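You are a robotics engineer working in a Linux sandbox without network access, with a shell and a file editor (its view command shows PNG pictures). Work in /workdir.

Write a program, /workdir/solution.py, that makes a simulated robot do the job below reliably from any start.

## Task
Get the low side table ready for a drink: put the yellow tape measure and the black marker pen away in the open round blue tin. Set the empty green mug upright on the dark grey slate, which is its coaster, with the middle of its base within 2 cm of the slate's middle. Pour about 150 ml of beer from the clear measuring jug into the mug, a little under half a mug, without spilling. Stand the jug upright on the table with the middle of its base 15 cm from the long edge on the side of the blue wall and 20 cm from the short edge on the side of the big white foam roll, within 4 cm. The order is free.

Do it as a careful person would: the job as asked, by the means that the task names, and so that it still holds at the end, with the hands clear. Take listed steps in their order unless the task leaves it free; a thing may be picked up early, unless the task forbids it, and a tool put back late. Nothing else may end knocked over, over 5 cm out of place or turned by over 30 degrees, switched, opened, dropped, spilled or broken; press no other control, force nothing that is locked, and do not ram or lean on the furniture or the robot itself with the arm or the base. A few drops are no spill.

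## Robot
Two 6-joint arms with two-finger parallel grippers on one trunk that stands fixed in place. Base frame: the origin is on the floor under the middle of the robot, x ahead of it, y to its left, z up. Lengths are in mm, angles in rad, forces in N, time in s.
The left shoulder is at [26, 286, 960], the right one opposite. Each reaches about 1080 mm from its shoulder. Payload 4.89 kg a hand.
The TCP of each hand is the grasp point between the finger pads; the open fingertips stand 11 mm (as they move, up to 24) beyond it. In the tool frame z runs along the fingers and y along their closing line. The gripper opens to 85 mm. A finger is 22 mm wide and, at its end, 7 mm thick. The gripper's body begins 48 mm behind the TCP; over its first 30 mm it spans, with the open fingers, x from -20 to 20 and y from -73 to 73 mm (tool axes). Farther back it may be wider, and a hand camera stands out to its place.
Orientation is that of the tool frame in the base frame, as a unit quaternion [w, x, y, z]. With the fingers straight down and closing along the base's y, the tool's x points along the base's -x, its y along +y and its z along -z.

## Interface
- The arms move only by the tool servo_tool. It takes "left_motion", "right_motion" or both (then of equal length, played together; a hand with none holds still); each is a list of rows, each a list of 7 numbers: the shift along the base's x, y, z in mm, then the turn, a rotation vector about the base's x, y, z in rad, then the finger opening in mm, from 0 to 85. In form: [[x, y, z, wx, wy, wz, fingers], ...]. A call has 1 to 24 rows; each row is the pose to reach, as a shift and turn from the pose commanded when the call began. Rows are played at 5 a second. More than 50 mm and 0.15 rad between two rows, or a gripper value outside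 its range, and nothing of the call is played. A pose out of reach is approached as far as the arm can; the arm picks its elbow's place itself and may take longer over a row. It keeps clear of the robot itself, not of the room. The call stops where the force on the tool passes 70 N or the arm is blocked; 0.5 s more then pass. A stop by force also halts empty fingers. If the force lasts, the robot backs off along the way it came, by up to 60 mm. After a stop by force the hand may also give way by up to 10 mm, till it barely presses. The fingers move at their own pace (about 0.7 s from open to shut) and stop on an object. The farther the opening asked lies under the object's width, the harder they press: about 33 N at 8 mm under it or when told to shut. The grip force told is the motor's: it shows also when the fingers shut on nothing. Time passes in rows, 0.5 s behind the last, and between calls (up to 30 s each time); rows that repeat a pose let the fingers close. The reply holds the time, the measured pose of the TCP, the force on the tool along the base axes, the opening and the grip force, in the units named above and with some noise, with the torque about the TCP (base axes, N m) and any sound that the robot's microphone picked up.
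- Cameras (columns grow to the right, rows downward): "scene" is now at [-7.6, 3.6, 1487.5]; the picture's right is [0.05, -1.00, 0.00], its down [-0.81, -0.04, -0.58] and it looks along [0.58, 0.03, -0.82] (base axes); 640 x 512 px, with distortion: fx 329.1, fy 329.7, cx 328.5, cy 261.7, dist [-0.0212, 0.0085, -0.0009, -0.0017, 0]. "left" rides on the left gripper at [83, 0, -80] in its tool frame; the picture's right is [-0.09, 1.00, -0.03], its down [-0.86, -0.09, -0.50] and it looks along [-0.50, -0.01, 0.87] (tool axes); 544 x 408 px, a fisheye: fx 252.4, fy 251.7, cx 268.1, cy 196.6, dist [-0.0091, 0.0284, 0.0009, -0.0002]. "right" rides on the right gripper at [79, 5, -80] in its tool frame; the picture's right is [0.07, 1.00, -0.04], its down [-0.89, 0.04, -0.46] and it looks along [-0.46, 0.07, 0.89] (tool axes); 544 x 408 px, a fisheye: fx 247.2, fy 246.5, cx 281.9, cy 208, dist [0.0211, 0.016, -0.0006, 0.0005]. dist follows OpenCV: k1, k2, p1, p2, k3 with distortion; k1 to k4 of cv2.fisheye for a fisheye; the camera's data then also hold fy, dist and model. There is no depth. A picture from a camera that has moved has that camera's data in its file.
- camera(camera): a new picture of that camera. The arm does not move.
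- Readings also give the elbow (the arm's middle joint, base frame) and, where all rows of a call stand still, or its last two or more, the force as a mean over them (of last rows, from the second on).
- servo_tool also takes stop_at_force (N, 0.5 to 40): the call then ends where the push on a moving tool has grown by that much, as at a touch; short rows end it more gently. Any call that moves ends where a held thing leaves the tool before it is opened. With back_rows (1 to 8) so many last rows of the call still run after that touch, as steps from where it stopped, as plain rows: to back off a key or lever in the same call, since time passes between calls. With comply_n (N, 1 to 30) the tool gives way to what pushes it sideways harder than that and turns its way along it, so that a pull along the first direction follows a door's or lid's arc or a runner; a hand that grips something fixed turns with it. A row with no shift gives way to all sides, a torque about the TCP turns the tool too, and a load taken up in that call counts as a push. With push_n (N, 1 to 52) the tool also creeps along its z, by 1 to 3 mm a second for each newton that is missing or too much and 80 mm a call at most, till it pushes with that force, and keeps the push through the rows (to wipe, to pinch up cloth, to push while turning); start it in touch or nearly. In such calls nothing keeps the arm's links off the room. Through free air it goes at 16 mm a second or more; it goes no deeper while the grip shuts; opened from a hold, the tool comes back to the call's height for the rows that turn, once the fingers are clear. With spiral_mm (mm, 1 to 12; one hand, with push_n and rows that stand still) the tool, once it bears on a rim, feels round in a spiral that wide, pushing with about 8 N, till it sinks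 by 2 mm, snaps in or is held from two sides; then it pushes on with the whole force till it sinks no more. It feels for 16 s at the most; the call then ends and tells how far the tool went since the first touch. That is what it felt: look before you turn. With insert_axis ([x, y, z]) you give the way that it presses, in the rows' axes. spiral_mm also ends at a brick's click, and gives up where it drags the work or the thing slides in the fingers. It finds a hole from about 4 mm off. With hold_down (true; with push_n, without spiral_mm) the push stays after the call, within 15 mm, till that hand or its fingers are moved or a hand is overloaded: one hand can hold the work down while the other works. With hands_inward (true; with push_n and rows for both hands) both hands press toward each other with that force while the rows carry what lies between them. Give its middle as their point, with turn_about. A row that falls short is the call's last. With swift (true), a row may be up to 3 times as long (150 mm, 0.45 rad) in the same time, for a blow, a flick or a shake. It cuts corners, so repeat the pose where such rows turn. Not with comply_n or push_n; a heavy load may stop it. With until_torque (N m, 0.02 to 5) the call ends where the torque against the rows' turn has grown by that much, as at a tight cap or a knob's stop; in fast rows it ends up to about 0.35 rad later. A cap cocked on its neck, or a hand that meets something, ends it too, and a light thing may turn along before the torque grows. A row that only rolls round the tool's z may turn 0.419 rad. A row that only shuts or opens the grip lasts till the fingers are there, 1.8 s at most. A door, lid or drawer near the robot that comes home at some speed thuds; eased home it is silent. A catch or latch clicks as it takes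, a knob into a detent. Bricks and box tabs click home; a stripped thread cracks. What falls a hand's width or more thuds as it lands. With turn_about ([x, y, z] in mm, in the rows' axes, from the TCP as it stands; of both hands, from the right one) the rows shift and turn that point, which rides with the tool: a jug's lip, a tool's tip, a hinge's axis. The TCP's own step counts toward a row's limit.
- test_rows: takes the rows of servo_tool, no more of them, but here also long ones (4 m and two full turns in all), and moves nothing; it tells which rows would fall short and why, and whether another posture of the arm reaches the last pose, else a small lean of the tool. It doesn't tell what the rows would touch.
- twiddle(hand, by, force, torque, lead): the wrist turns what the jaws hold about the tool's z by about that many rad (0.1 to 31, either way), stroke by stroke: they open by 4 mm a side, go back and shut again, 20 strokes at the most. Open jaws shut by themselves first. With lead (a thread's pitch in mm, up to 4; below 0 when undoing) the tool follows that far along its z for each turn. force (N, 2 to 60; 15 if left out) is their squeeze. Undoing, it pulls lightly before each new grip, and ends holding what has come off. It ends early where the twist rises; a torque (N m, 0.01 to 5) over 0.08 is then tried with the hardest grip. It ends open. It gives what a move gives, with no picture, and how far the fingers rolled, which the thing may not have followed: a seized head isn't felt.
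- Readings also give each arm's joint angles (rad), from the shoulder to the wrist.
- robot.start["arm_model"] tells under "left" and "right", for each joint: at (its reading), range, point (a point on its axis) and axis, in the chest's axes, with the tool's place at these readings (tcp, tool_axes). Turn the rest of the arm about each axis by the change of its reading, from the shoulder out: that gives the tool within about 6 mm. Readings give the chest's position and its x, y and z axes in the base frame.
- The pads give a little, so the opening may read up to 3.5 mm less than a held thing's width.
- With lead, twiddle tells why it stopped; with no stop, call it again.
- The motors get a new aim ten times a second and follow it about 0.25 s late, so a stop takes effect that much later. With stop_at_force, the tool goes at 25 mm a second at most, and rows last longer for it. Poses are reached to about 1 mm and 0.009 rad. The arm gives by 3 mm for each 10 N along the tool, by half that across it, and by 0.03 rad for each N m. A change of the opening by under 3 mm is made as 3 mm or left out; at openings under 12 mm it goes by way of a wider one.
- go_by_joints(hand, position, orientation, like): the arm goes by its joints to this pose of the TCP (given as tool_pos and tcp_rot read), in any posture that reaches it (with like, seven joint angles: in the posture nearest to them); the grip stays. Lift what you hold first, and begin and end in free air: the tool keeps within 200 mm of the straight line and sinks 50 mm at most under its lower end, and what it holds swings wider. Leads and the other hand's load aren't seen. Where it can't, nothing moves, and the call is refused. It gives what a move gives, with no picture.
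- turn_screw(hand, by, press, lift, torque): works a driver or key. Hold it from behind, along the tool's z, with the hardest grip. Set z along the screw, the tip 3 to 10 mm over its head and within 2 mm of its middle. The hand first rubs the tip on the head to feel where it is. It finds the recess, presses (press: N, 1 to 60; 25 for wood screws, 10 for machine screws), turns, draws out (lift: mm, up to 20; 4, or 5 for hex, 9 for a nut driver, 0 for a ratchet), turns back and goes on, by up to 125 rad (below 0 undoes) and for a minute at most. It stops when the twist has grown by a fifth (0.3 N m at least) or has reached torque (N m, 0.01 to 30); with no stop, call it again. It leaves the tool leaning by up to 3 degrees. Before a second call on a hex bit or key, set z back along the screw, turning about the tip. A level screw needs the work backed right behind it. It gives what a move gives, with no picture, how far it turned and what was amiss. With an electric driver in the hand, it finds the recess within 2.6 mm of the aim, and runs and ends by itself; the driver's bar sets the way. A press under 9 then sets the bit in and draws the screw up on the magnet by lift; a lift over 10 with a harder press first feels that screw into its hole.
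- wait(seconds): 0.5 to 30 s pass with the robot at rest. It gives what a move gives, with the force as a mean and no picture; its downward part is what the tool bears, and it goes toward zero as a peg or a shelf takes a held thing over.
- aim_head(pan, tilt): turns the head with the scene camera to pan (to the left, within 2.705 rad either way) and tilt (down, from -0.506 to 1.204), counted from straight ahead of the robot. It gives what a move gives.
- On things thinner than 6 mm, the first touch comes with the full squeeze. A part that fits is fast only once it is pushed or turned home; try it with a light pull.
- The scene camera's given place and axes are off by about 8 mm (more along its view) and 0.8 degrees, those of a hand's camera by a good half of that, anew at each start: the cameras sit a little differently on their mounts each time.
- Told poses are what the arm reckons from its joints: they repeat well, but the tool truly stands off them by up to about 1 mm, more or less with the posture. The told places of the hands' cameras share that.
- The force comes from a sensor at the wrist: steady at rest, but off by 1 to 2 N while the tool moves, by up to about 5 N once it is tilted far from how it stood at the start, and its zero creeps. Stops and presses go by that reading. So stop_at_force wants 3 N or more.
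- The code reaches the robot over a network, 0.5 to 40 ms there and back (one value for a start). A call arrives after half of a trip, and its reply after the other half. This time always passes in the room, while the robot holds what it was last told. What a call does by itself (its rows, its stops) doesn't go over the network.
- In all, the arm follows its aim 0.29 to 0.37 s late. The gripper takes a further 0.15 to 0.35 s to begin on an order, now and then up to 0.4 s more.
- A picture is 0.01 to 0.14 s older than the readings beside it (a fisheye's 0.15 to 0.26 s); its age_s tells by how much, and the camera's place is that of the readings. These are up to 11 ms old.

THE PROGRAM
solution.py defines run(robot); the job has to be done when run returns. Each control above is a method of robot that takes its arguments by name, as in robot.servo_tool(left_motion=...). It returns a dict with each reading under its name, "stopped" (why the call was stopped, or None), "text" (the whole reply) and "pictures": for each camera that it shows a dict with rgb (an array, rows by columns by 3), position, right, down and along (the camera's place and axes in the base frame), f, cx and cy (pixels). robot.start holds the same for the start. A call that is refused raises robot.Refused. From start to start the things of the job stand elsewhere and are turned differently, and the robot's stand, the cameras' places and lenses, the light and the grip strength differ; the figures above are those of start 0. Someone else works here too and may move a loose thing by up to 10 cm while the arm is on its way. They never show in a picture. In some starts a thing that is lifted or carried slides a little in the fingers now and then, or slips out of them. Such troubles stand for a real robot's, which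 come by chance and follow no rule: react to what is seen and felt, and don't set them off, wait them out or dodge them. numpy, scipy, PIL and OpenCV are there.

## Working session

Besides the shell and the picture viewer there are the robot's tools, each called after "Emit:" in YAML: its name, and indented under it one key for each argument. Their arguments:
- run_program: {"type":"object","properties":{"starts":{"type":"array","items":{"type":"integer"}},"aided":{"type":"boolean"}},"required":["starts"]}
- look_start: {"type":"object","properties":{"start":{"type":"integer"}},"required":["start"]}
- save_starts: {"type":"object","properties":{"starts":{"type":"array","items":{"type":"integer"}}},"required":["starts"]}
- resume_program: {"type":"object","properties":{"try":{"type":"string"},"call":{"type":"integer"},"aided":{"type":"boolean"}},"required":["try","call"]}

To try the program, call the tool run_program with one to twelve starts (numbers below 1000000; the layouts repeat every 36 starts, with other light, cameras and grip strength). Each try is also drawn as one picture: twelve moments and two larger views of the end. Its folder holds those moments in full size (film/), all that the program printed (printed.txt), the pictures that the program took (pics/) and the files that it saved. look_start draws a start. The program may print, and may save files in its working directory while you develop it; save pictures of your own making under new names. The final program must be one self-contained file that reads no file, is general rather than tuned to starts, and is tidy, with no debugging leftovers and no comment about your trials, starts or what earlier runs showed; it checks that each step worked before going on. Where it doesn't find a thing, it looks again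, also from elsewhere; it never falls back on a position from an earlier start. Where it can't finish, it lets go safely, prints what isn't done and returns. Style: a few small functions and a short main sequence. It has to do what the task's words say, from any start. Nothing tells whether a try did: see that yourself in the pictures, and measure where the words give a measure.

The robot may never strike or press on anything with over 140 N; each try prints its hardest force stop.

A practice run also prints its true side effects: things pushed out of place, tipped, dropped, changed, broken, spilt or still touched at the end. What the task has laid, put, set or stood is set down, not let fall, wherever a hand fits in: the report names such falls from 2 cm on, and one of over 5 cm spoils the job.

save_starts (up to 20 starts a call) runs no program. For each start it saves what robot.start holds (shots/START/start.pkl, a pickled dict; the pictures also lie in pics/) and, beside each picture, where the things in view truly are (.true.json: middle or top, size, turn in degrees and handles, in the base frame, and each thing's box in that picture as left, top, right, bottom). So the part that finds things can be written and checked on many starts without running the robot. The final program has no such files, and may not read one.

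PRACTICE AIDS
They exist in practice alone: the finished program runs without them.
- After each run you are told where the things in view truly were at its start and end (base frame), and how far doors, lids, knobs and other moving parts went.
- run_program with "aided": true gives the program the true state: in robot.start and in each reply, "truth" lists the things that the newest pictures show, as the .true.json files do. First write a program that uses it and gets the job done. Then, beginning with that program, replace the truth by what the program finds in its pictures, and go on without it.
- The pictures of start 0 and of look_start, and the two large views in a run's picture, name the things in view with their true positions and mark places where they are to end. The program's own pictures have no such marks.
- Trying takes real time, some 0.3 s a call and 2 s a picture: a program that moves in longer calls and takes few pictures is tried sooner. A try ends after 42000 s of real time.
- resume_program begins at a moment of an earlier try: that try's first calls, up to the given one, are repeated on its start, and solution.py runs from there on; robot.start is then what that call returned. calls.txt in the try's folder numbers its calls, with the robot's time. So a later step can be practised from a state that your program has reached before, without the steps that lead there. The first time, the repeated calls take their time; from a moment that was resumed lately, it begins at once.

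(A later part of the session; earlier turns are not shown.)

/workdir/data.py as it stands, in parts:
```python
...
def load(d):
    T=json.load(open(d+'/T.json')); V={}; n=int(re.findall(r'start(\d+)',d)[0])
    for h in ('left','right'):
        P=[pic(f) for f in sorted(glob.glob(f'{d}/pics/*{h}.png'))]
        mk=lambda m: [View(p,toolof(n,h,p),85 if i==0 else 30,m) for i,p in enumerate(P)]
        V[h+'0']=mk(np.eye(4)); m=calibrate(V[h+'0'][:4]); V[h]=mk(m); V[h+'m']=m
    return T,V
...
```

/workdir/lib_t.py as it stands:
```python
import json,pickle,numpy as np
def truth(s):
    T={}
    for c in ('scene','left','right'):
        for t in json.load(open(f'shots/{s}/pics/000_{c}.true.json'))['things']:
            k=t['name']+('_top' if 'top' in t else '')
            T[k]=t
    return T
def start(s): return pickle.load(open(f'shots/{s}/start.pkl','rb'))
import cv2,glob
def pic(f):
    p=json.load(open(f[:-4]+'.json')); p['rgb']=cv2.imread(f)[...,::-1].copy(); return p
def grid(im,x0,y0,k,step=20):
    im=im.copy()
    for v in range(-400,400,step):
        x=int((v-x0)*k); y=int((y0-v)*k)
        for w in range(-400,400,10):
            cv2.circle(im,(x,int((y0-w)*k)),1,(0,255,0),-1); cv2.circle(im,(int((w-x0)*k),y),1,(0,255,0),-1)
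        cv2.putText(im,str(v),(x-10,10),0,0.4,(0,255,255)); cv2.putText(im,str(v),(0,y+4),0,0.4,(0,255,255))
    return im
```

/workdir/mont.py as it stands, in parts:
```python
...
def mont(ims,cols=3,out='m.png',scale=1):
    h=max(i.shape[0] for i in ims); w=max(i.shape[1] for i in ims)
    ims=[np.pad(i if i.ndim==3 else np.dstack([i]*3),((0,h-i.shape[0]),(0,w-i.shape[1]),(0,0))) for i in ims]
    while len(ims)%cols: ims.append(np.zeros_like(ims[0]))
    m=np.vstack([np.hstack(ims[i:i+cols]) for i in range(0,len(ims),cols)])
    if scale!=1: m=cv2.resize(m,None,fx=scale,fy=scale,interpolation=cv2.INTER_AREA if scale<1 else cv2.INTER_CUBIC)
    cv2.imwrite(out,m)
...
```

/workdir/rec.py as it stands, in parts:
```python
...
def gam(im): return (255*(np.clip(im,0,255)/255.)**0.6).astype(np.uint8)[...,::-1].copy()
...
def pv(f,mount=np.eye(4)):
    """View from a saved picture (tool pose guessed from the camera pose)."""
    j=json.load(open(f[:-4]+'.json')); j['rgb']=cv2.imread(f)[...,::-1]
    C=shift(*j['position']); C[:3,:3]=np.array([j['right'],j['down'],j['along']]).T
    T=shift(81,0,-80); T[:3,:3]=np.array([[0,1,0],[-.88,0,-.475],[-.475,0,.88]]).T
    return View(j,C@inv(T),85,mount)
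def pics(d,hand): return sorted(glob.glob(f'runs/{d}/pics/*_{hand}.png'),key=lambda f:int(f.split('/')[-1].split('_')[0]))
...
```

Emit:
run_program:
  starts: [1442,1444,1452,1469,1470,1473,1474,1440,1447,1454,1459,1464]

```text
start 1442: the program ran to its end; ended at 688 s after 407 calls; force stops 0; side effects: jug is still touched; picture: runs/031_start1442/film.png
truly, at the start (base frame, mm): tape measure middle [547.0, 100.0, 482.0], turned 52.0 degrees; biscuit tin middle [853.0, 8.0, 487.0], turned -5.0 degrees; marker pen middle [595.0, -248.0, 453.0], turned -5.0 degrees; mug middle [771.0, -379.0, 492.0], turned -5.0 degrees; slate top [631.0, -70.0, 454.0], turned 110.0 degrees; measuring jug middle [780.0, -206.0, 517.0], turned -97.0 degrees; low side table top [778.0, -56.0, 445.0], turned -5.0 degrees; marker cap middle [593.0, -297.0, 454.0], turned -5.0 degrees; plastic strip coil middle [738.0, 167.0, 481.0], turned 2.0 degrees; dark cabinet left door middle [848.0, 481.0, 832.0], turned to 0.0 degrees (shut 0.0, open 100.0); torch button middle [605.0, 226.0, 482.0], slid to -0.0 (shut 0.0, open 2.0); orange torch middle [600.0, 222.0, 465.0], turned 37.0 degrees; tape measure lock middle [520.0, 65.0, 485.0], slid to 0.1 (shut 0.0, open 8.0); packing foam roll middle [547.0, -702.0, 451.0], turned -5.0 degrees; measuring tape middle [538.0, 89.0, 451.0], slid to -0.0 (shut 0.0, open 204.0); slate middle [631.0, -70.0, 449.0], turned 110.0 degrees
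truly, at the end (base frame, mm): tape measure middle [881.0, 6.0, 486.0], turned 114.0 degrees; biscuit tin middle [853.0, 8.0, 487.0], turned -5.0 degrees; marker pen middle [838.0, 6.0, 457.0], turned 22.0 degrees; mug middle [615.0, -69.0, 501.0], turned 178.0 degrees; slate top [631.0, -70.0, 454.0], turned 110.0 degrees; measuring jug middle [643.0, 65.0, 570.0], turned -45.0 degrees; low side table top [778.0, -56.0, 445.0], turned -5.0 degrees; slate middle [631.0, -70.0, 449.0], turned 110.0 degrees; plastic strip coil middle [738.0, 167.0, 481.0], turned 2.0 degrees; torch button middle [605.0, 226.0, 482.0], slid to -0.0 (shut 0.0, open 2.0); orange torch middle [600.0, 222.0, 465.0], turned 37.0 degrees; marker cap middle [857.0, -38.0, 458.0], turned 22.0 degrees; lid middle [949.0, 201.0, 462.0], turned -5.0 degrees
truly, parts that move: dark cabinet left door turns from 0 (shut) to 100 (open) degrees: 0 at the start, 0 to 0 on the way, 0 at the end; torch button slides from 0 (shut) to 2 (open) mm: -0 at the start, -0 to -0 on the way, -0 at the end; tape measure lock slides from 0 (shut) to 8 (open) mm: 0.1 at the start, 0.1 to 0.2 on the way, 0.2 at the end; measuring tape slides from 0 (shut) to 204 (open) mm: -0 at the start, -0 to -0 on the way, -0 at the end; tool case lid turns from 0 (shut) to 105 (open) degrees: -0 at the start, -0 to -0 on the way, -0 at the end; dark cabinet right door turns from 0 (shut) to 100 (open) degrees: 0 at the start, 0 to 0 on the way, 0 at the end; kitchen spray trigger turns from 0 (shut) to 19 (open) degrees: -0 at the start, -0 to -0 on the way, -0 at the end
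pour beer: the mug has been moved
pour beer: the jug did not come down at its place
pour beer: the jug did not come down at its place
pour beer: the jug did not come down at its place
pour beer: the jug did not come down at its place
pour beer: the jug did not come down at its place
stand jug aside: the jug did not come down at its place
stand jug aside: the jug did not come down at its place
stand jug aside: the jug did not come down at its place
stand jug aside: the jug did not come down at its place
stand jug aside: there is no way to carry the jug
stand jug aside: there is no way to carry the jug
set mug on slate: there is no way to carry the jug
set mug on slate: there is no way to carry the jug
put tape away: there is no way to carry the jug
put tape away: there is no way to carry the jug
put pen away: there is no way to carry the jug
put pen away: there is no way to carry the jug
make way: there is no way to carry the jug
make way: there is no way to carry the jug
make way: there is no way to carry the jug
make way: there is no way to carry the jug
make way: there is no way to carry the jug
make way: there is no way to carry the jug
NOT DONE: put pen away
NOT DONE: put tape away
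NOT DONE: set mug on slate
NOT DONE: pour beer
NOT DONE: stand jug aside

start 1444: the program ran to its end; ended at 640 s after 406 calls; force stops 0; side effects: none; picture: runs/031_start1444/film.png
truly, at the start (base frame, mm): tape measure middle [494.0, 125.0, 484.0], turned 13.0 degrees; biscuit tin middle [810.0, 78.0, 490.0], turned -6.0 degrees; marker pen middle [547.0, -174.0, 455.0], turned -5.0 degrees; mug middle [608.0, -306.0, 495.0], turned -6.0 degrees; slate top [552.0, 14.0, 456.0], turned -159.0 degrees; measuring jug middle [791.0, -272.0, 520.0], turned -93.0 degrees; low side table top [733.0, 15.0, 447.0], turned -6.0 degrees; plastic strip coil middle [706.0, 271.0, 489.0], turned -18.0 degrees; tape measure lock middle [450.0, 115.0, 487.0], slid to 0.1 (shut 0.0, open 8.0); torch button middle [597.0, 324.0, 485.0], slid to -0.0 (shut 0.0, open 2.0); packing foam roll middle [492.0, -627.0, 462.0], turned -6.0 degrees; slate middle [552.0, 14.0, 452.0], turned -159.0 degrees; orange torch middle [597.0, 317.0, 467.0], turned 93.0 degrees; dark cabinet left door middle [812.0, 550.0, 834.0], turned to 0.0 degrees (shut 0.0, open 100.0)
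truly, at the end (base frame, mm): tape measure middle [790.0, 77.0, 488.0], turned 102.0 degrees; biscuit tin middle [810.0, 78.0, 490.0], turned -6.0 degrees; marker pen middle [827.0, 86.0, 459.0], turned 9.0 degrees; mug middle [536.0, 14.0, 504.0], turned 177.0 degrees; slate top [552.0, 14.0, 456.0], turned -159.0 degrees; measuring jug middle [847.0, -171.0, 520.0], turned -95.0 degrees; low side table top [733.0, 15.0, 447.0], turned -6.0 degrees
truly, parts that move: tape measure lock slides from 0 (shut) to 8 (open) mm: 0.1 at the start, 0.1 to 0.1 on the way, 0.1 at the end; torch button slides from 0 (shut) to 2 (open) mm: -0 at the start, -0 to -0 on the way, -0 at the end; dark cabinet left door turns from 0 (shut) to 100 (open) degrees: 0 at the start, 0 to 0 on the way, 0 at the end; dark cabinet right door turns from 0 (shut) to 100 (open) degrees: 0 at the start, 0 to 0 on the way, 0 at the end; measuring tape slides from 0 (shut) to 204 (open) mm: -0 at the start, -0 to -0 on the way, -0 at the end; tool case lid turns from 0 (shut) to 105 (open) degrees: -0 at the start, -0 to -0 on the way, -0 at the end; kitchen spray trigger turns from 0 (shut) to 19 (open) degrees: -0 at the start, -0 to -0 on the way, -0 at the end
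about 157 ml of beer are poured
done: put pen away
done: put tape away
done: set mug on slate
done: pour beer
done: stand jug aside

start 1452: the program ran to its end; ended at 896 s after 574 calls; force stops 0; side effects: none; picture: runs/031_start1452/film.png
truly, at the start (base frame, mm): tape measure middle [636.0, 220.0, 474.0], turned 179.0 degrees; biscuit tin middle [800.0, 125.0, 479.0], turned -3.0 degrees; marker pen middle [548.0, -137.0, 445.0], turned -3.0 degrees; mug middle [684.0, -269.0, 484.0], turned -3.0 degrees; slate top [550.0, 87.0, 446.0], turned 169.0 degrees; measuring jug middle [763.0, -77.0, 509.0], turned 18.0 degrees; low side table top [727.0, 59.0, 437.0], turned -3.0 degrees; dark cabinet left door middle [783.0, 598.0, 824.0], turned to 0.0 degrees (shut 0.0, open 100.0); plastic strip coil middle [677.0, 309.0, 477.0], turned 48.0 degrees; tape measure lock middle [681.0, 219.0, 477.0], slid to 0.1 (shut 0.0, open 8.0); torch button middle [520.0, 355.0, 474.0], slid to -0.0 (shut 0.0, open 2.0); orange torch middle [524.0, 349.0, 457.0], turned 122.0 degrees; marker cap middle [548.0, -186.0, 446.0], turned -3.0 degrees; packing foam roll middle [512.0, -592.0, 438.0], turned -3.0 degrees; spray head middle [738.0, -660.0, 389.0], turned -167.0 degrees; lot sticker middle [926.0, -275.0, 437.0], turned -3.0 degrees
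truly, at the end (base frame, mm): tape measure middle [636.0, 220.0, 474.0], turned 179.0 degrees; biscuit tin middle [800.0, 125.0, 479.0], turned -3.0 degrees; marker pen middle [815.0, 140.0, 449.0], turned 28.0 degrees; mug middle [535.0, 87.0, 493.0], turned 178.0 degrees; slate top [550.0, 87.0, 446.0], turned 169.0 degrees; measuring jug middle [864.0, -98.0, 509.0], turned 16.0 degrees; low side table top [727.0, 59.0, 437.0], turned -3.0 degrees
truly, parts that move: dark cabinet left door turns from 0 (shut) to 100 (open) degrees: 0 at the start, 0 to 0 on the way, 0 at the end; tape measure lock slides from 0 (shut) to 8 (open) mm: 0.1 at the start, 0.1 to 0.1 on the way, 0.1 at the end; torch button slides from 0 (shut) to 2 (open) mm: -0 at the start, -0 to -0 on the way, -0 at the end; dark cabinet right door turns from 0 (shut) to 100 (open) degrees: 0 at the start, 0 to 0 on the way, 0 at the end; measuring tape slides from 0 (shut) to 204 (open) mm: -0 at the start, -0 to -0 on the way, -0 at the end; kitchen spray trigger turns from 0 (shut) to 19 (open) degrees: -0 at the start, -0 to -0 on the way, -0 at the end
put tape away: the fingers met something over the tape measure
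put tape away: the fingers met something over the tape measure
put tape away: the fingers met something over the tape measure
put tape away: the fingers met something over the tape measure
put tape away: the fingers met something over the tape measure
put tape away: the fingers met something over the tape measure
about 148 ml of beer are poured
put tape away: the fingers met something over the tape measure
put tape away: the fingers met something over the tape measure
done: put pen away
NOT DONE: put tape away
done: set mug on slate
done: pour beer
done: stand jug aside

start 1469: the program ran to its end; ended at 688 s after 412 calls; force stops 0; side effects: none; picture: runs/031_start1469/film.png
truly, at the start (base frame, mm): tape measure middle [636.0, 230.0, 481.0], turned -156.0 degrees; biscuit tin middle [837.0, 210.0, 486.0], turned 5.0 degrees; marker pen middle [624.0, -85.0, 452.0], turned 5.0 degrees; mug middle [632.0, -204.0, 491.0], turned 5.0 degrees; slate top [587.0, 83.0, 453.0], turned 178.0 degrees; measuring jug middle [832.0, -56.0, 516.0], turned 114.0 degrees; low side table top [773.0, 134.0, 444.0], turned 5.0 degrees; packing foam roll middle [650.0, -541.0, 435.0], turned 5.0 degrees; tape measure lock middle [676.0, 247.0, 484.0], slid to 0.1 (shut 0.0, open 8.0); marker cap middle [630.0, -133.0, 452.0], turned 5.0 degrees; dark cabinet left door middle [755.0, 675.0, 830.0], turned to 0.0 degrees (shut 0.0, open 100.0); plastic strip coil middle [701.0, 397.0, 480.0], turned 19.0 degrees; spray head middle [883.0, -577.0, 396.0], turned -159.0 degrees; bottle cap middle [822.0, -628.0, 503.0], turned 29.0 degrees
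truly, at the end (base frame, mm): tape measure middle [815.0, 206.0, 485.0], turned 113.0 degrees; biscuit tin middle [837.0, 210.0, 486.0], turned 5.0 degrees; marker pen middle [853.0, 220.0, 456.0], turned 20.0 degrees; mug middle [569.0, 81.0, 500.0], turned -173.0 degrees; slate top [587.0, 83.0, 453.0], turned 178.0 degrees; measuring jug middle [902.0, -20.0, 516.0], turned -152.0 degrees; low side table top [773.0, 134.0, 444.0], turned 5.0 degrees
truly, parts that move: tape measure lock slides from 0 (shut) to 8 (open) mm: 0.1 at the start, 0.1 to 0.1 on the way, 0.1 at the end; dark cabinet left door turns from 0 (shut) to 100 (open) degrees: 0 at the start, 0 to 0 on the way, 0 at the end; dark cabinet right door turns from 0 (shut) to 100 (open) degrees: 0 at the start, 0 to 0 on the way, 0 at the end; measuring tape slides from 0 (shut) to 204 (open) mm: -0 at the start, -0 to -0 on the way, -0 at the end; torch button slides from 0 (shut) to 2 (open) mm: -0 at the start, -0 to -0 on the way, -0 at the end; tool case lid turns from 0 (shut) to 105 (open) degrees: -0 at the start, -0 to -0 on the way, -0 at the end; kitchen spray trigger turns from 0 (shut) to 19 (open) degrees: -0 at the start, -0 to -0 on the way, -0 at the end; receiver carton flap turns from 0 (shut) to 150 (open) degrees: 15.9 at the start, 15.9 to 15.9 on the way, 15.9 at the end
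about 150 ml of beer are poured
done: put pen away
done: put tape away
done: set mug on slate
done: pour beer
done: stand jug aside

start 1470: the program ran to its end; ended at 716 s after 440 calls; force stops 0; side effects: none; picture: runs/031_start1470/film.png
truly, at the start (base frame, mm): tape measure middle [530.0, 129.0, 477.0], turned -105.0 degrees; biscuit tin middle [833.0, 71.0, 482.0], turned -3.0 degrees; marker pen middle [580.0, -191.0, 448.0], turned -3.0 degrees; mug middle [631.0, -310.0, 487.0], turned -3.0 degrees; slate top [601.0, -36.0, 449.0], turned 14.0 degrees; measuring jug middle [941.0, -200.0, 512.0], turned 160.0 degrees; low side table top [759.0, 5.0, 440.0], turned -3.0 degrees; packing foam roll middle [542.0, -645.0, 436.0], turned -3.0 degrees; marker cap middle [579.0, -239.0, 448.0], turned -3.0 degrees; plastic strip coil middle [678.0, 235.0, 477.0], turned -19.0 degrees; tape measure lock middle [542.0, 172.0, 480.0], slid to 0.1 (shut 0.0, open 8.0); bottle cap middle [700.0, -756.0, 499.0], turned 21.0 degrees; spray head middle [767.0, -714.0, 392.0], turned -167.0 degrees; torch button middle [552.0, 305.0, 477.0], slid to -0.0 (shut 0.0, open 2.0); slate middle [601.0, -36.0, 444.0], turned 14.0 degrees; dark cabinet left door middle [817.0, 544.0, 826.0], turned to 0.0 degrees (shut 0.0, open 100.0)
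truly, at the end (base frame, mm): tape measure middle [813.0, 63.0, 481.0], turned -73.0 degrees; biscuit tin middle [833.0, 71.0, 482.0], turned -3.0 degrees; marker pen middle [848.0, 80.0, 452.0], turned 14.0 degrees; mug middle [584.0, -38.0, 496.0], turned -177.0 degrees; measuring jug middle [890.0, -174.0, 512.0], turned -47.0 degrees; low side table top [759.0, 5.0, 440.0], turned -3.0 degrees
truly, parts that move: tape measure lock slides from 0 (shut) to 8 (open) mm: 0.1 at the start, 0.1 to 0.1 on the way, 0.1 at the end; torch button slides from 0 (shut) to 2 (open) mm: -0 at the start, -0 to -0 on the way, -0 at the end; dark cabinet left door turns from 0 (shut) to 100 (open) degrees: 0 at the start, 0 to 0 on the way, 0 at the end; dark cabinet right door turns from 0 (shut) to 100 (open) degrees: 0 at the start, 0 to 0 on the way, 0 at the end; measuring tape slides from 0 (shut) to 204 (open) mm: -0 at the start, -0 to -0 on the way, -0 at the end; tool case lid turns from 0 (shut) to 105 (open) degrees: -0 at the start, -0 to -0 on the way, -0 at the end
about 158 ml of beer are poured
done: put pen away
done: put tape away
done: set mug on slate
done: pour beer
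done: stand jug aside

start 1473: the program ran to its end; ended at 900 s after 495 calls; force stops 0; side effects: none; picture: runs/031_start1473/film.png
truly, at the start (base frame, mm): tape measure middle [601.0, 70.0, 485.0], turned -50.0 degrees; biscuit tin middle [949.0, -32.0, 490.0], turned 171.0 degrees; marker pen middle [573.0, -253.0, 456.0], turned -6.0 degrees; mug middle [627.0, -380.0, 495.0], turned -6.0 degrees; slate top [608.0, -122.0, 457.0], turned -1.0 degrees; measuring jug middle [784.0, -270.0, 520.0], turned -6.0 degrees; low side table top [761.0, -66.0, 448.0], turned -6.0 degrees; plastic strip coil middle [699.0, 153.0, 484.0], turned -29.0 degrees; tape measure lock middle [573.0, 104.0, 488.0], slid to 0.1 (shut 0.0, open 8.0); packing foam roll middle [512.0, -705.0, 439.0], turned -6.0 degrees; dark cabinet left door middle [847.0, 468.0, 834.0], turned to 0.0 degrees (shut 0.0, open 100.0); torch button middle [571.0, 222.0, 485.0], slid to -0.0 (shut 0.0, open 2.0); marker cap middle [570.0, -301.0, 456.0], turned -6.0 degrees; orange torch middle [567.0, 216.0, 467.0], turned 61.0 degrees
truly, at the end (base frame, mm): tape measure middle [929.0, -18.0, 489.0], turned -141.0 degrees; biscuit tin middle [949.0, -32.0, 490.0], turned 171.0 degrees; marker pen middle [960.0, -43.0, 460.0], turned -54.0 degrees; mug middle [591.0, -122.0, 504.0], turned 174.0 degrees; measuring jug middle [888.0, -241.0, 520.0], turned -11.0 degrees; low side table top [761.0, -66.0, 448.0], turned -6.0 degrees
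truly, parts that move: tape measure lock slides from 0 (shut) to 8 (open) mm: 0.1 at the start, 0.1 to 0.2 on the way, 0.2 at the end; dark cabinet left door turns from 0 (shut) to 100 (open) degrees: 0 at the start, 0 to 0 on the way, 0 at the end; torch button slides from 0 (shut) to 2 (open) mm: -0 at the start, -0 to -0 on the way, -0 at the end; tool case lid turns from 0 (shut) to 105 (open) degrees: -0 at the start, -0 to -0 on the way, -0 at the end; receiver carton flap turns from 0 (shut) to 150 (open) degrees: 15.9 at the start, 15.9 to 15.9 on the way, 15.9 at the end; kitchen spray trigger turns from 0 (shut) to 19 (open) degrees: -0 at the start, -0 to -0 on the way, -0 at the end; dark cabinet right door turns from 0 (shut) to 100 (open) degrees: 0 at the start, 0 to 0 on the way, 0 at the end
about 152 ml of beer are poured
put pen away: the marker pen is not to be seen
put pen away: the marker pen is not to be seen
NOT DONE: put pen away
done: put tape away
done: set mug on slate
done: pour beer
done: stand jug aside

start 1474: the program ran to its end; ended at 710 s after 444 calls; force stops 0; side effects: none; picture: runs/031_start1474/film.png
truly, at the start (base frame, mm): tape measure middle [479.0, 301.0, 482.0], turned -60.0 degrees; biscuit tin middle [817.0, 251.0, 487.0], turned 6.0 degrees; marker pen middle [610.0, -49.0, 453.0], turned 6.0 degrees; mug middle [698.0, 22.0, 492.0], turned 6.0 degrees; slate top [573.0, 164.0, 454.0], turned -92.0 degrees; measuring jug middle [869.0, -41.0, 517.0], turned 98.0 degrees; low side table top [755.0, 174.0, 445.0], turned 6.0 degrees; dark cabinet left door middle [725.0, 715.0, 831.0], turned to 0.0 degrees (shut 0.0, open 100.0); plastic strip coil middle [664.0, 395.0, 481.0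], turned 11.0 degrees; marker cap middle [618.0, -96.0, 453.0], turned 6.0 degrees; packing foam roll middle [647.0, -503.0, 440.0], turned 6.0 degrees; torch button middle [491.0, 459.0, 482.0], slid to -0.0 (shut 0.0, open 2.0); tape measure lock middle [457.0, 340.0, 485.0], slid to 0.1 (shut 0.0, open 8.0); orange torch middle [493.0, 452.0, 464.0], turned 104.0 degrees; spray head middle [880.0, -535.0, 397.0], turned -158.0 degrees; bottle cap middle [821.0, -587.0, 504.0], turned 30.0 degrees
truly, at the end (base frame, mm): tape measure middle [800.0, 240.0, 486.0], turned -61.0 degrees; biscuit tin middle [817.0, 251.0, 487.0], turned 6.0 degrees; marker pen middle [828.0, 264.0, 457.0], turned 28.0 degrees; mug middle [558.0, 163.0, 501.0], turned 177.0 degrees; slate top [573.0, 164.0, 454.0], turned -92.0 degrees; measuring jug middle [908.0, 12.0, 517.0], turned -76.0 degrees; low side table top [755.0, 174.0, 445.0], turned 6.0 degrees
truly, parts that move: dark cabinet left door turns from 0 (shut) to 100 (open) degrees: 0 at the start, 0 to 0 on the way, 0 at the end; torch button slides from 0 (shut) to 2 (open) mm: -0 at the start, -0 to -0 on the way, -0 at the end; tape measure lock slides from 0 (shut) to 8 (open) mm: 0.1 at the start, 0.1 to 0.1 on the way, 0.1 at the end; dark cabinet right door turns from 0 (shut) to 100 (open) degrees: 0 at the start, 0 to 0 on the way, 0 at the end; tool case lid turns from 0 (shut) to 105 (open) degrees: -0 at the start, -0 to -0 on the way, -0 at the end; measuring tape slides from 0 (shut) to 204 (open) mm: -0 at the start, -0 to -0 on the way, -0 at the end; kitchen spray trigger turns from 0 (shut) to 19 (open) degrees: -0 at the start, -0 to -0 on the way, -0 at the end
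put tape away: the tape measure has slipped in the fingers
about 153 ml of beer are poured
done: put pen away
done: put tape away
done: set mug on slate
done: pour beer
done: stand jug aside

start 1440: the program ran to its end; ended at 672 s after 410 calls; force stops 0; side effects: none; picture: runs/031_start1440/film.png
truly, at the start (base frame, mm): tape measure middle [578.0, 86.0, 478.0], turned 1.0 degrees; biscuit tin middle [834.0, 12.0, 483.0], turned -5.0 degrees; marker pen middle [575.0, -243.0, 449.0], turned -5.0 degrees; mug middle [581.0, -371.0, 488.0], turned -5.0 degrees; slate top [557.0, -26.0, 450.0], turned 174.0 degrees; measuring jug middle [801.0, -245.0, 513.0], turned 83.0 degrees; low side table top [759.0, -52.0, 441.0], turned -5.0 degrees; packing foam roll middle [526.0, -697.0, 453.0], turned -5.0 degrees; plastic strip coil middle [711.0, 188.0, 480.0], turned -51.0 degrees; bottle cap middle [680.0, -811.0, 500.0], turned 19.0 degrees; marker cap middle [573.0, -292.0, 449.0], turned -5.0 degrees; spray head middle [749.0, -771.0, 393.0], turned -169.0 degrees; tape measure lock middle [533.0, 85.0, 481.0], slid to 0.1 (shut 0.0, open 8.0); torch button middle [581.0, 243.0, 478.0], slid to -0.0 (shut 0.0, open 2.0); kitchen spray trigger middle [783.0, -764.0, 466.0], turned to -0.0 degrees (shut 0.0, open 19.0); spray head middle [795.0, -803.0, 401.0], turned -151.0 degrees
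truly, at the end (base frame, mm): tape measure middle [858.0, -3.0, 482.0], turned 90.0 degrees; biscuit tin middle [834.0, 12.0, 483.0], turned -5.0 degrees; marker pen middle [819.0, 16.0, 453.0], turned -2.0 degrees; mug middle [542.0, -26.0, 497.0], turned 177.0 degrees; measuring jug middle [867.0, -208.0, 513.0], turned 116.0 degrees; low side table top [759.0, -52.0, 441.0], turned -5.0 degrees
truly, parts that move: tape measure lock slides from 0 (shut) to 8 (open) mm: 0.1 at the start, 0.1 to 0.2 on the way, 0.2 at the end; torch button slides from 0 (shut) to 2 (open) mm: -0 at the start, -0 to -0 on the way, -0 at the end; kitchen spray trigger turns from 0 (shut) to 19 (open) degrees: -0 at the start, -0 to -0 on the way, -0 at the end; dark cabinet left door turns from 0 (shut) to 100 (open) degrees: 0 at the start, 0 to 0 on the way, 0 at the end; measuring tape slides from 0 (shut) to 204 (open) mm: -0 at the start, -0 to -0 on the way, -0 at the end; tool case lid turns from 0 (shut) to 105 (open) degrees: -0 at the start, -0 to -0 on the way, -0 at the end; receiver carton flap turns from 0 (shut) to 150 (open) degrees: 16.5 at the start, 16.5 to 16.5 on the way, 16.5 at the end; dark cabinet right door turns from 0 (shut) to 100 (open) degrees: 0 at the start, 0 to 0 on the way, 0 at the end
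about 146 ml of beer are poured
done: put pen away
done: put tape away
done: set mug on slate
done: pour beer
done: stand jug aside

start 1447: the program ran to its end; ended at 743 s after 456 calls; force stops 0; side effects: none; picture: runs/031_start1447/film.png
truly, at the start (base frame, mm): tape measure middle [549.0, 242.0, 486.0], turned 13.0 degrees; biscuit tin middle [801.0, 189.0, 492.0], turned 6.0 degrees; marker pen middle [596.0, -111.0, 457.0], turned 6.0 degrees; mug middle [682.0, -156.0, 497.0], turned 6.0 degrees; slate top [594.0, 31.0, 458.0], turned -172.0 degrees; measuring jug middle [806.0, -82.0, 522.0], turned 6.0 degrees; low side table top [739.0, 112.0, 449.0], turned 6.0 degrees; plastic strip coil middle [654.0, 359.0, 487.0], turned 9.0 degrees; tape measure lock middle [506.0, 233.0, 489.0], slid to 0.1 (shut 0.0, open 8.0); torch button middle [522.0, 364.0, 486.0], slid to -0.0 (shut 0.0, open 2.0); slate middle [594.0, 31.0, 454.0], turned -172.0 degrees; orange torch middle [527.0, 360.0, 469.0], turned 141.0 degrees; lid middle [858.0, 397.0, 466.0], turned 6.0 degrees; dark cabinet left door middle [706.0, 652.0, 836.0], turned to 0.0 degrees (shut 0.0, open 100.0); marker cap middle [604.0, -159.0, 458.0], turned 6.0 degrees
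truly, at the end (base frame, mm): tape measure middle [781.0, 180.0, 490.0], turned -75.0 degrees; biscuit tin middle [801.0, 189.0, 492.0], turned 6.0 degrees; marker pen middle [815.0, 199.0, 461.0], turned 11.0 degrees; mug middle [576.0, 30.0, 506.0], turned -180.0 degrees; slate top [594.0, 31.0, 458.0], turned -172.0 degrees; measuring jug middle [894.0, -45.0, 522.0], turned -56.0 degrees; low side table top [739.0, 112.0, 449.0], turned 6.0 degrees
truly, parts that move: tape measure lock slides from 0 (shut) to 8 (open) mm: 0.1 at the start, 0.1 to 0.1 on the way, 0.1 at the end; torch button slides from 0 (shut) to 2 (open) mm: -0 at the start, -0 to -0 on the way, -0 at the end; dark cabinet left door turns from 0 (shut) to 100 (open) degrees: 0 at the start, 0 to 0 on the way, 0 at the end; dark cabinet right door turns from 0 (shut) to 100 (open) degrees: 0 at the start, 0 to 0 on the way, 0 at the end; measuring tape slides from 0 (shut) to 204 (open) mm: -0 at the start, -0 to -0 on the way, -0 at the end; kitchen spray trigger turns from 0 (shut) to 19 (open) degrees: -0 at the start, -0 to -0 on the way, -0 at the end; tool case lid turns from 0 (shut) to 105 (open) degrees: -0 at the start, -0 to -0 on the way, -0 at the end
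pour beer: the jug has slipped in the fingers
about 158 ml of beer are poured
done: put pen away
done: put tape away
done: set mug on slate
done: pour beer
done: stand jug aside

start 1454: the program ran to its end; ended at 665 s after 405 calls; force stops 0; side effects: none; picture: runs/031_start1454/film.png
truly, at the start (base frame, mm): tape measure middle [532.0, 79.0, 478.0], turned -176.0 degrees; biscuit tin middle [805.0, 54.0, 484.0], turned -3.0 degrees; marker pen middle [552.0, -207.0, 449.0], turned -3.0 degrees; mug middle [671.0, -320.0, 489.0], turned -3.0 degrees; slate top [571.0, -40.0, 450.0], turned -162.0 degrees; measuring jug middle [767.0, -172.0, 514.0], turned -7.0 degrees; low side table top [731.0, -11.0, 441.0], turned -3.0 degrees; tape measure lock middle [577.0, 82.0, 481.0], slid to 0.1 (shut 0.0, open 8.0); marker cap middle [551.0, -255.0, 450.0], turned -3.0 degrees; packing foam roll middle [513.0, -661.0, 449.0], turned -3.0 degrees; slate middle [571.0, -40.0, 446.0], turned -162.0 degrees; plastic strip coil middle [649.0, 264.0, 483.0], turned -56.0 degrees; torch button middle [544.0, 281.0, 479.0], slid to -0.0 (shut 0.0, open 2.0); orange torch middle [543.0, 274.0, 461.0], turned 84.0 degrees
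truly, at the end (base frame, mm): tape measure middle [783.0, 52.0, 482.0], turned -86.0 degrees; biscuit tin middle [805.0, 54.0, 484.0], turned -3.0 degrees; marker pen middle [821.0, 63.0, 453.0], turned 1.0 degrees; mug middle [552.0, -38.0, 498.0], turned 178.0 degrees; measuring jug middle [864.0, -179.0, 514.0], turned -8.0 degrees; low side table top [731.0, -11.0, 441.0], turned -3.0 degrees
truly, parts that move: tape measure lock slides from 0 (shut) to 8 (open) mm: 0.1 at the start, 0.1 to 0.1 on the way, 0.1 at the end; torch button slides from 0 (shut) to 2 (open) mm: -0 at the start, -0 to -0 on the way, -0 at the end; dark cabinet left door turns from 0 (shut) to 100 (open) degrees: 0 at the start, 0 to 0 on the way, 0 at the end; dark cabinet right door turns from 0 (shut) to 100 (open) degrees: 0 at the start, 0 to 0 on the way, 0 at the end; measuring tape slides from 0 (shut) to 204 (open) mm: -0 at the start, -0 to -0 on the way, -0 at the end; tool case lid turns from 0 (shut) to 105 (open) degrees: -0 at the start, -0 to -0 on the way, -0 at the end; kitchen spray trigger turns from 0 (shut) to 19 (open) degrees: -0 at the start, -0 to -0 on the way, -0 at the end
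about 152 ml of beer are poured
done: put pen away
done: put tape away
done: set mug on slate
done: pour beer
done: stand jug aside

start 1459: the program ran to its end; ended at 664 s after 410 calls; force stops 0; side effects: none; picture: runs/031_start1459/film.png
truly, at the start (base frame, mm): tape measure middle [457.0, 142.0, 486.0], turned -60.0 degrees; biscuit tin middle [766.0, 113.0, 492.0], turned 2.0 degrees; marker pen middle [540.0, -172.0, 457.0], turned 2.0 degrees; mug middle [700.0, -42.0, 497.0], turned 2.0 degrees; slate top [493.0, -11.0, 458.0], turned 18.0 degrees; measuring jug middle [762.0, -185.0, 522.0], turned -2.0 degrees; low side table top [699.0, 40.0, 449.0], turned 2.0 degrees; dark cabinet left door middle [706.0, 581.0, 836.0], turned to 0.0 degrees (shut 0.0, open 100.0); plastic strip coil middle [583.0, 229.0, 488.0], turned -37.0 degrees; lid middle [839.0, 315.0, 466.0], turned 2.0 degrees; marker cap middle [544.0, -220.0, 458.0], turned 2.0 degrees; torch button middle [458.0, 314.0, 487.0], slid to -0.0 (shut 0.0, open 2.0); orange torch middle [455.0, 307.0, 469.0], turned 70.0 degrees; tape measure lock middle [435.0, 181.0, 489.0], slid to 0.1 (shut 0.0, open 8.0); slate middle [493.0, -11.0, 454.0], turned 18.0 degrees
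truly, at the end (base frame, mm): tape measure middle [750.0, 99.0, 490.0], turned -58.0 degrees; biscuit tin middle [766.0, 113.0, 492.0], turned 2.0 degrees; marker pen middle [778.0, 128.0, 461.0], turned 30.0 degrees; mug middle [476.0, -11.0, 506.0], turned -178.0 degrees; measuring jug middle [845.0, -115.0, 522.0], turned -5.0 degrees; low side table top [699.0, 40.0, 449.0], turned 2.0 degrees; dark cabinet left door middle [706.0, 581.0, 836.0], turned to 0.0 degrees (shut 0.0, open 100.0)
truly, parts that move: dark cabinet left door turns from 0 (shut) to 100 (open) degrees: 0 at the start, 0 to 0 on the way, 0 at the end; torch button slides from 0 (shut) to 2 (open) mm: -0 at the start, -0 to -0 on the way, -0 at the end; tape measure lock slides from 0 (shut) to 8 (open) mm: 0.1 at the start, 0.1 to 0.1 on the way, 0.1 at the end; dark cabinet right door turns from 0 (shut) to 100 (open) degrees: 0 at the start, 0 to 0 on the way, 0 at the end; measuring tape slides from 0 (shut) to 204 (open) mm: -0 at the start, -0 to -0 on the way, -0 at the end; kitchen spray trigger turns from 0 (shut) to 19 (open) degrees: -0 at the start, -0 to -0 on the way, -0 at the end; tool case lid turns from 0 (shut) to 105 (open) degrees: -0 at the start, -0 to -0 on the way, -0 at the end
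about 162 ml of beer are poured
done: put pen away
done: put tape away
done: set mug on slate
done: pour beer
done: stand jug aside

start 1464: the program ran to its end; ended at 681 s after 407 calls; force stops 0; side effects: none; picture: runs/031_start1464/film.png
truly, at the start (base frame, mm): tape measure middle [537.0, 227.0, 469.0], turned 102.0 degrees; biscuit tin middle [860.0, 122.0, 475.0], turned -1.0 degrees; marker pen middle [620.0, -152.0, 441.0], turned -1.0 degrees; mug middle [830.0, -279.0, 480.0], turned -1.0 degrees; slate top [617.0, 46.0, 441.0], turned -174.0 degrees; measuring jug middle [832.0, -148.0, 505.0], turned -1.0 degrees; low side table top [789.0, 53.0, 432.0], turned -1.0 degrees; plastic strip coil middle [729.0, 310.0, 474.0], turned 43.0 degrees; tape measure lock middle [546.0, 183.0, 472.0], slid to 0.1 (shut 0.0, open 8.0); dark cabinet left door middle [822.0, 593.0, 819.0], turned to 0.0 degrees (shut 0.0, open 100.0); marker cap middle [622.0, -200.0, 441.0], turned 0.0 degrees; torch button middle [565.0, 350.0, 470.0], slid to -0.0 (shut 0.0, open 2.0); measuring tape middle [540.0, 214.0, 438.0], slid to -0.0 (shut 0.0, open 204.0); slate middle [617.0, 46.0, 437.0], turned -174.0 degrees; orange torch middle [570.0, 345.0, 452.0], turned 134.0 degrees; lid middle [942.0, 321.0, 449.0], turned -1.0 degrees
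truly, at the end (base frame, mm): tape measure middle [839.0, 122.0, 473.0], turned 102.0 degrees; biscuit tin middle [860.0, 122.0, 475.0], turned -1.0 degrees; marker pen middle [872.0, 131.0, 445.0], turned 10.0 degrees; mug middle [599.0, 45.0, 489.0], turned 174.0 degrees; slate top [617.0, 46.0, 441.0], turned -174.0 degrees; measuring jug middle [924.0, -120.0, 505.0], turned -62.0 degrees; low side table top [789.0, 53.0, 432.0], turned -1.0 degrees
truly, parts that move: tape measure lock slides from 0 (shut) to 8 (open) mm: 0.1 at the start, 0.1 to 0.1 on the way, 0.1 at the end; dark cabinet left door turns from 0 (shut) to 100 (open) degrees: 0 at the start, 0 to 0 on the way, 0 at the end; torch button slides from 0 (shut) to 2 (open) mm: -0 at the start, -0 to -0 on the way, -0 at the end; measuring tape slides from 0 (shut) to 204 (open) mm: -0 at the start, -0 to -0 on the way, -0 at the end; dark cabinet right door turns from 0 (shut) to 100 (open) degrees: 0 at the start, 0 to 0 on the way, 0 at the end; tool case lid turns from 0 (shut) to 105 (open) degrees: -0 at the start, -0 to -0 on the way, -0 at the end; kitchen spray trigger turns from 0 (shut) to 19 (open) degrees: -0 at the start, -0 to -0 on the way, -0 at the end
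about 152 ml of beer are poured
done: put pen away
done: put tape away
done: set mug on slate
done: pour beer
done: stand jug aside
```

```bash
cd /workdir && tail -62 runs/031_start1442/calls.txt | awk '{printf "%s:%s:%s ", $1,$2,substr($4,1,3)}'; echo; python3 - <<'E'
from rec import *
ims=[]
def add(f):
    im=gam(cv2.imread(f)[...,::-1]); cv2.putText(im,f[9:18]+f[-14:-4],(5,20),0,.6,(0,255,255),2); ims.append(im); print(f,json.load(open(f[:-3]+'json'))['position'])
for f in pics('031_start1442','right')[-7:][::3]: add(f)
L=[f for f in pics('031_start1452','left') if json.load(open(f[:-3]+'json'))['position'][2]<700]
add(L[3]); add(L[4])
P=pics('031_start1452','left'); add(P[P.index(L[3])-2])
mont(ims,3)
E
```

```text
346:587.8:ser 347:587.8:cam 348:589.8:ser 349:589.8:cam 350:593.2:ser 351:593.2:cam 352:595.8:ser 353:597.5:ser 354:598.3:ser 355:599.2:ser 356:601.3:ser 357:604.1:ser 358:605.8:ser 359:606.7:ser 360:607.6:ser 361:611.7:ser 362:614.5:ser 363:616.2:ser 364:617.0:ser 365:617.9:ser 366:619.8:ser 367:622.6:ser 368:624.3:ser 369:625.2:ser 370:626.1:ser 371:628.1:ser 372:631.0:ser 373:632.6:ser 374:633.5:ser 375:634.4:ser 376:636.1:ser 377:638.9:ser 378:640.6:ser 379:641.5:ser 380:642.4:ser 381:644.7:ser 382:647.5:ser 383:649.2:ser 384:650.0:ser 385:651.0:ser 386:652.4:ser 387:655.2:ser 388:656.9:ser 389:657.8:ser 390:660.9:ser 391:666.0:ser 392:673.8:ser 393:675.5:ser 394:676.4:ser 395:677.3:ser 396:678.2:ser 397:679.1:ser 398:680.0:ser 399:681.0:ser 400:681.9:ser 401:682.8:ser 402:683.7:ser 403:684.6:ser 404:685.5:ser 405:686.4:ser 406:687.4:ser 407:688.3:ser 
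runs/031_start1442/pics/379_right.png [583.8, -169.0, 684.2]
runs/031_start1442/pics/387_right.png [710.7, -243.8, 697.2]
runs/031_start1442/pics/393_right.png [773.3, -226.1, 695.3]
runs/031_start1452/pics/142_left.png [559.4, 229.1, 646.2]
runs/031_start1452/pics/179_left.png [559.5, 229.8, 647.0]
runs/031_start1452/pics/135_left.png [592.0, 227.0, 810.3]
```

View /workdir/m.png

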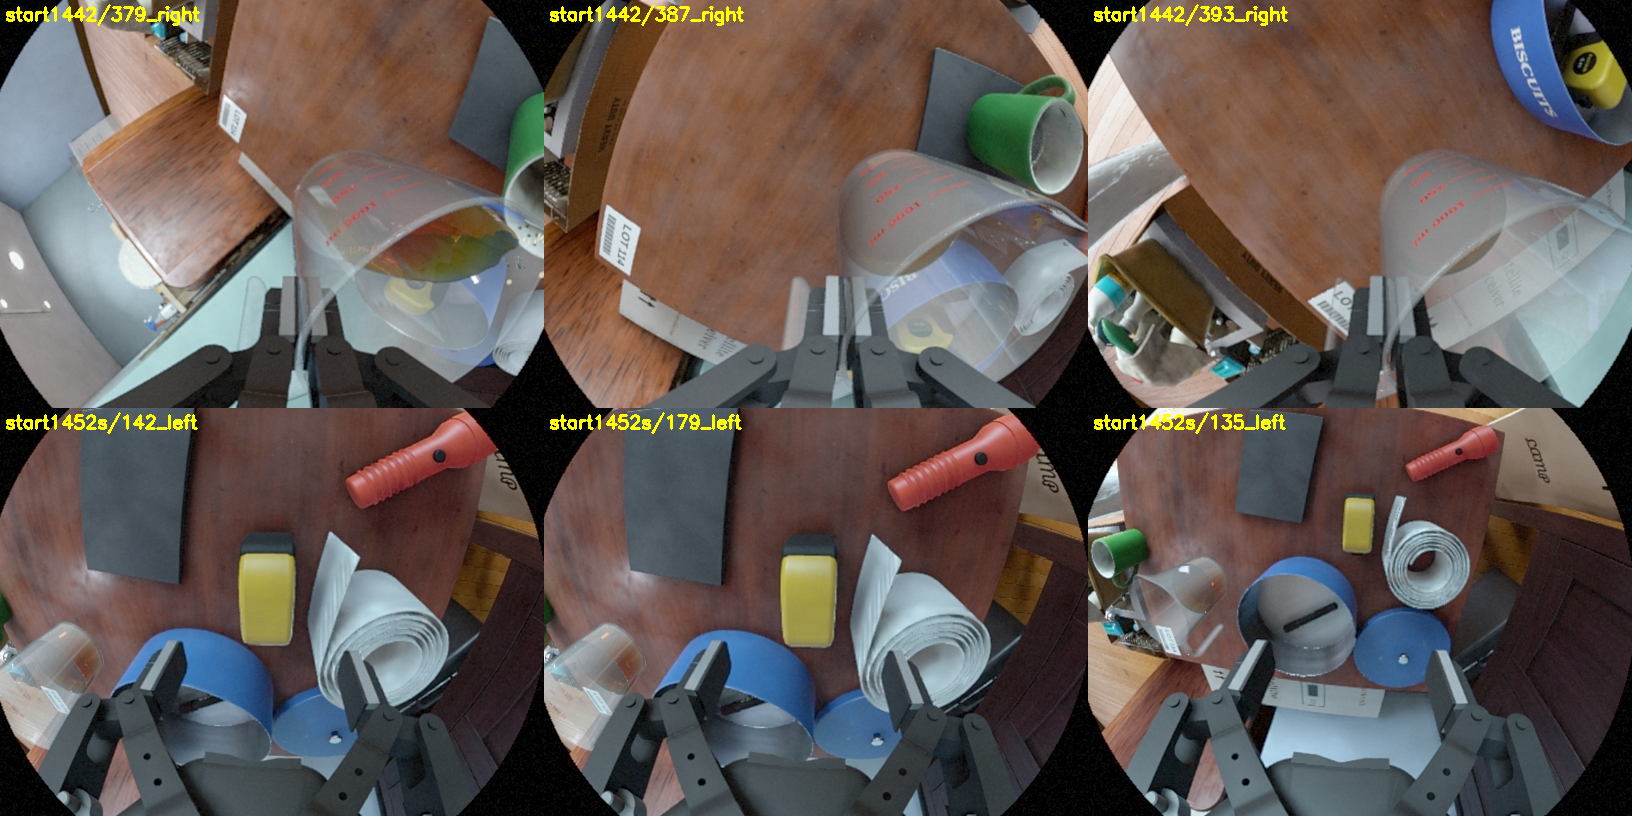

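```bash
cd /workdir && cat > solution.py <<'E'
def run(robot):
    s = robot.start
    for h in ('left', 'right'):
        print(s['time'], h, s[h+'_tool_pos'], s[h+'_tcp_rot'], s[h+'_force'], s[h+'_wrist_torque'], s[h+'_gripper_width'], s['stopped'])
        r = robot.camera(camera=h)
    print([(t['name'], t.get('centre'), t.get('size'), t.get('foot_top_z')) for t in r.get('truth', []) if t['name'] in ('measuring jug', 'plastic strip coil')])
E
grep -n camera runs/031_start1452/calls.txt | sed -n 26,36p | tr '\n' ' '; ls runs/031_start1452/pics | grep png | sed -n 26,42p | tr '\n' ' '
```

```text
95:95 197.6 s camera 98:98 202.9 s camera 101:101 205.9 s camera 104:104 208.7 s camera 107:107 213.4 s camera 110:110 216.4 s camera 113:113 219.4 s camera 116:116 226.8 s camera 123:123 240.5 s camera 126:126 243.3 s camera 129:129 246.3 s camera 106_left.png 112_left.png 115_left.png 118_left.png 122_left.png 125_left.png 128_left.png 132_left.png 135_left.png 138_left.png 142_left.png 150_left.png 153_left.png 156_left.png 159_left.png 163_left.png 166_left.png 
```

Emit:
resume_program:
  try: "031_start1442"
  call: 352
  aided: true

```text
start 1442: the program ran to its end; ended at 596 s after 2 calls; force stops 0; side effects: jug is still touched; picture: runs/032_start1442/film.png
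truly, at the start (base frame, mm): tape measure middle [547.0, 100.0, 482.0], turned 52.0 degrees; biscuit tin middle [853.0, 8.0, 487.0], turned -5.0 degrees; marker pen middle [595.0, -248.0, 453.0], turned -5.0 degrees; mug middle [771.0, -379.0, 492.0], turned -5.0 degrees; slate top [631.0, -70.0, 454.0], turned 110.0 degrees; measuring jug middle [780.0, -206.0, 517.0], turned -97.0 degrees; low side table top [778.0, -56.0, 445.0], turned -5.0 degrees; marker cap middle [593.0, -297.0, 454.0], turned -5.0 degrees; plastic strip coil middle [738.0, 167.0, 481.0], turned 2.0 degrees; dark cabinet left door middle [848.0, 481.0, 832.0], turned to 0.0 degrees (shut 0.0, open 100.0); torch button middle [605.0, 226.0, 482.0], slid to -0.0 (shut 0.0, open 2.0); orange torch middle [600.0, 222.0, 465.0], turned 37.0 degrees; tape measure lock middle [520.0, 65.0, 485.0], slid to 0.1 (shut 0.0, open 8.0); packing foam roll middle [547.0, -702.0, 451.0], turned -5.0 degrees; measuring tape middle [538.0, 89.0, 451.0], slid to -0.0 (shut 0.0, open 204.0); slate middle [631.0, -70.0, 449.0], turned 110.0 degrees
truly, at the end (base frame, mm): tape measure middle [881.0, 6.0, 486.0], turned 114.0 degrees; biscuit tin middle [853.0, 8.0, 487.0], turned -5.0 degrees; marker pen middle [838.0, 6.0, 457.0], turned 22.0 degrees; mug middle [615.0, -69.0, 501.0], turned 178.0 degrees; slate top [631.0, -70.0, 454.0], turned 110.0 degrees; measuring jug middle [884.0, -243.0, 521.0], turned -95.0 degrees; low side table top [778.0, -56.0, 445.0], turned -5.0 degrees; lot sticker middle [969.0, -396.0, 445.0], turned -5.0 degrees; tape measure lock middle [900.0, -34.0, 489.0], slid to 0.2 (shut 0.0, open 8.0); slate middle [631.0, -70.0, 449.0], turned 110.0 degrees; tool case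 lid middle [727.0, -294.0, 217.0], turned to -0.0 degrees (shut 0.0, open 105.0)
truly, parts that move: dark cabinet left door turns from 0 (shut) to 100 (open) degrees: 0 at the start, 0 to 0 on the way, 0 at the end; torch button slides from 0 (shut) to 2 (open) mm: -0 at the start, -0 to -0 on the way, -0 at the end; tape measure lock slides from 0 (shut) to 8 (open) mm: 0.1 at the start, 0.1 to 0.2 on the way, 0.2 at the end; measuring tape slides from 0 (shut) to 204 (open) mm: -0 at the start, -0 to -0 on the way, -0 at the end; tool case lid turns from 0 (shut) to 105 (open) degrees: -0 at the start, -0 to -0 on the way, -0 at the end; dark cabinet right door turns from 0 (shut) to 100 (open) degrees: 0 at the start, 0 to 0 on the way, 0 at the end; kitchen spray trigger turns from 0 (shut) to 19 (open) degrees: -0 at the start, -0 to -0 on the way, -0 at the end
595.8 left [320.3, 399.8, 960.1] [0.0, 0.249, 0.969, 0.0] [-0.3, 0.0, 0.4] [-0.01, -0.05, 0.0] 85.3 None
595.8 right [846.4, -271.5, 577.4] [0.037, 0.334, 0.941, 0.041] [0.5, 0.5, -3.6] [-0.22, 0.2, 0.01] 3.2 None
[('measuring jug', [884.0, -243.0, 521.0], [173.0, 120.0, 145.0], [445.0, 596.0])]
```

Emit:
save_starts:
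  starts: [1442,1452,1473]

```text
shots/1442: start.pkl, pics/000_scene.true.json, pics/000_right.true.json, pics/000_left.true.json
shots/1452: start.pkl, pics/000_scene.true.json, pics/000_right.true.json, pics/000_left.true.json
shots/1473: start.pkl, pics/000_scene.true.json, pics/000_right.true.json, pics/000_left.true.json
```

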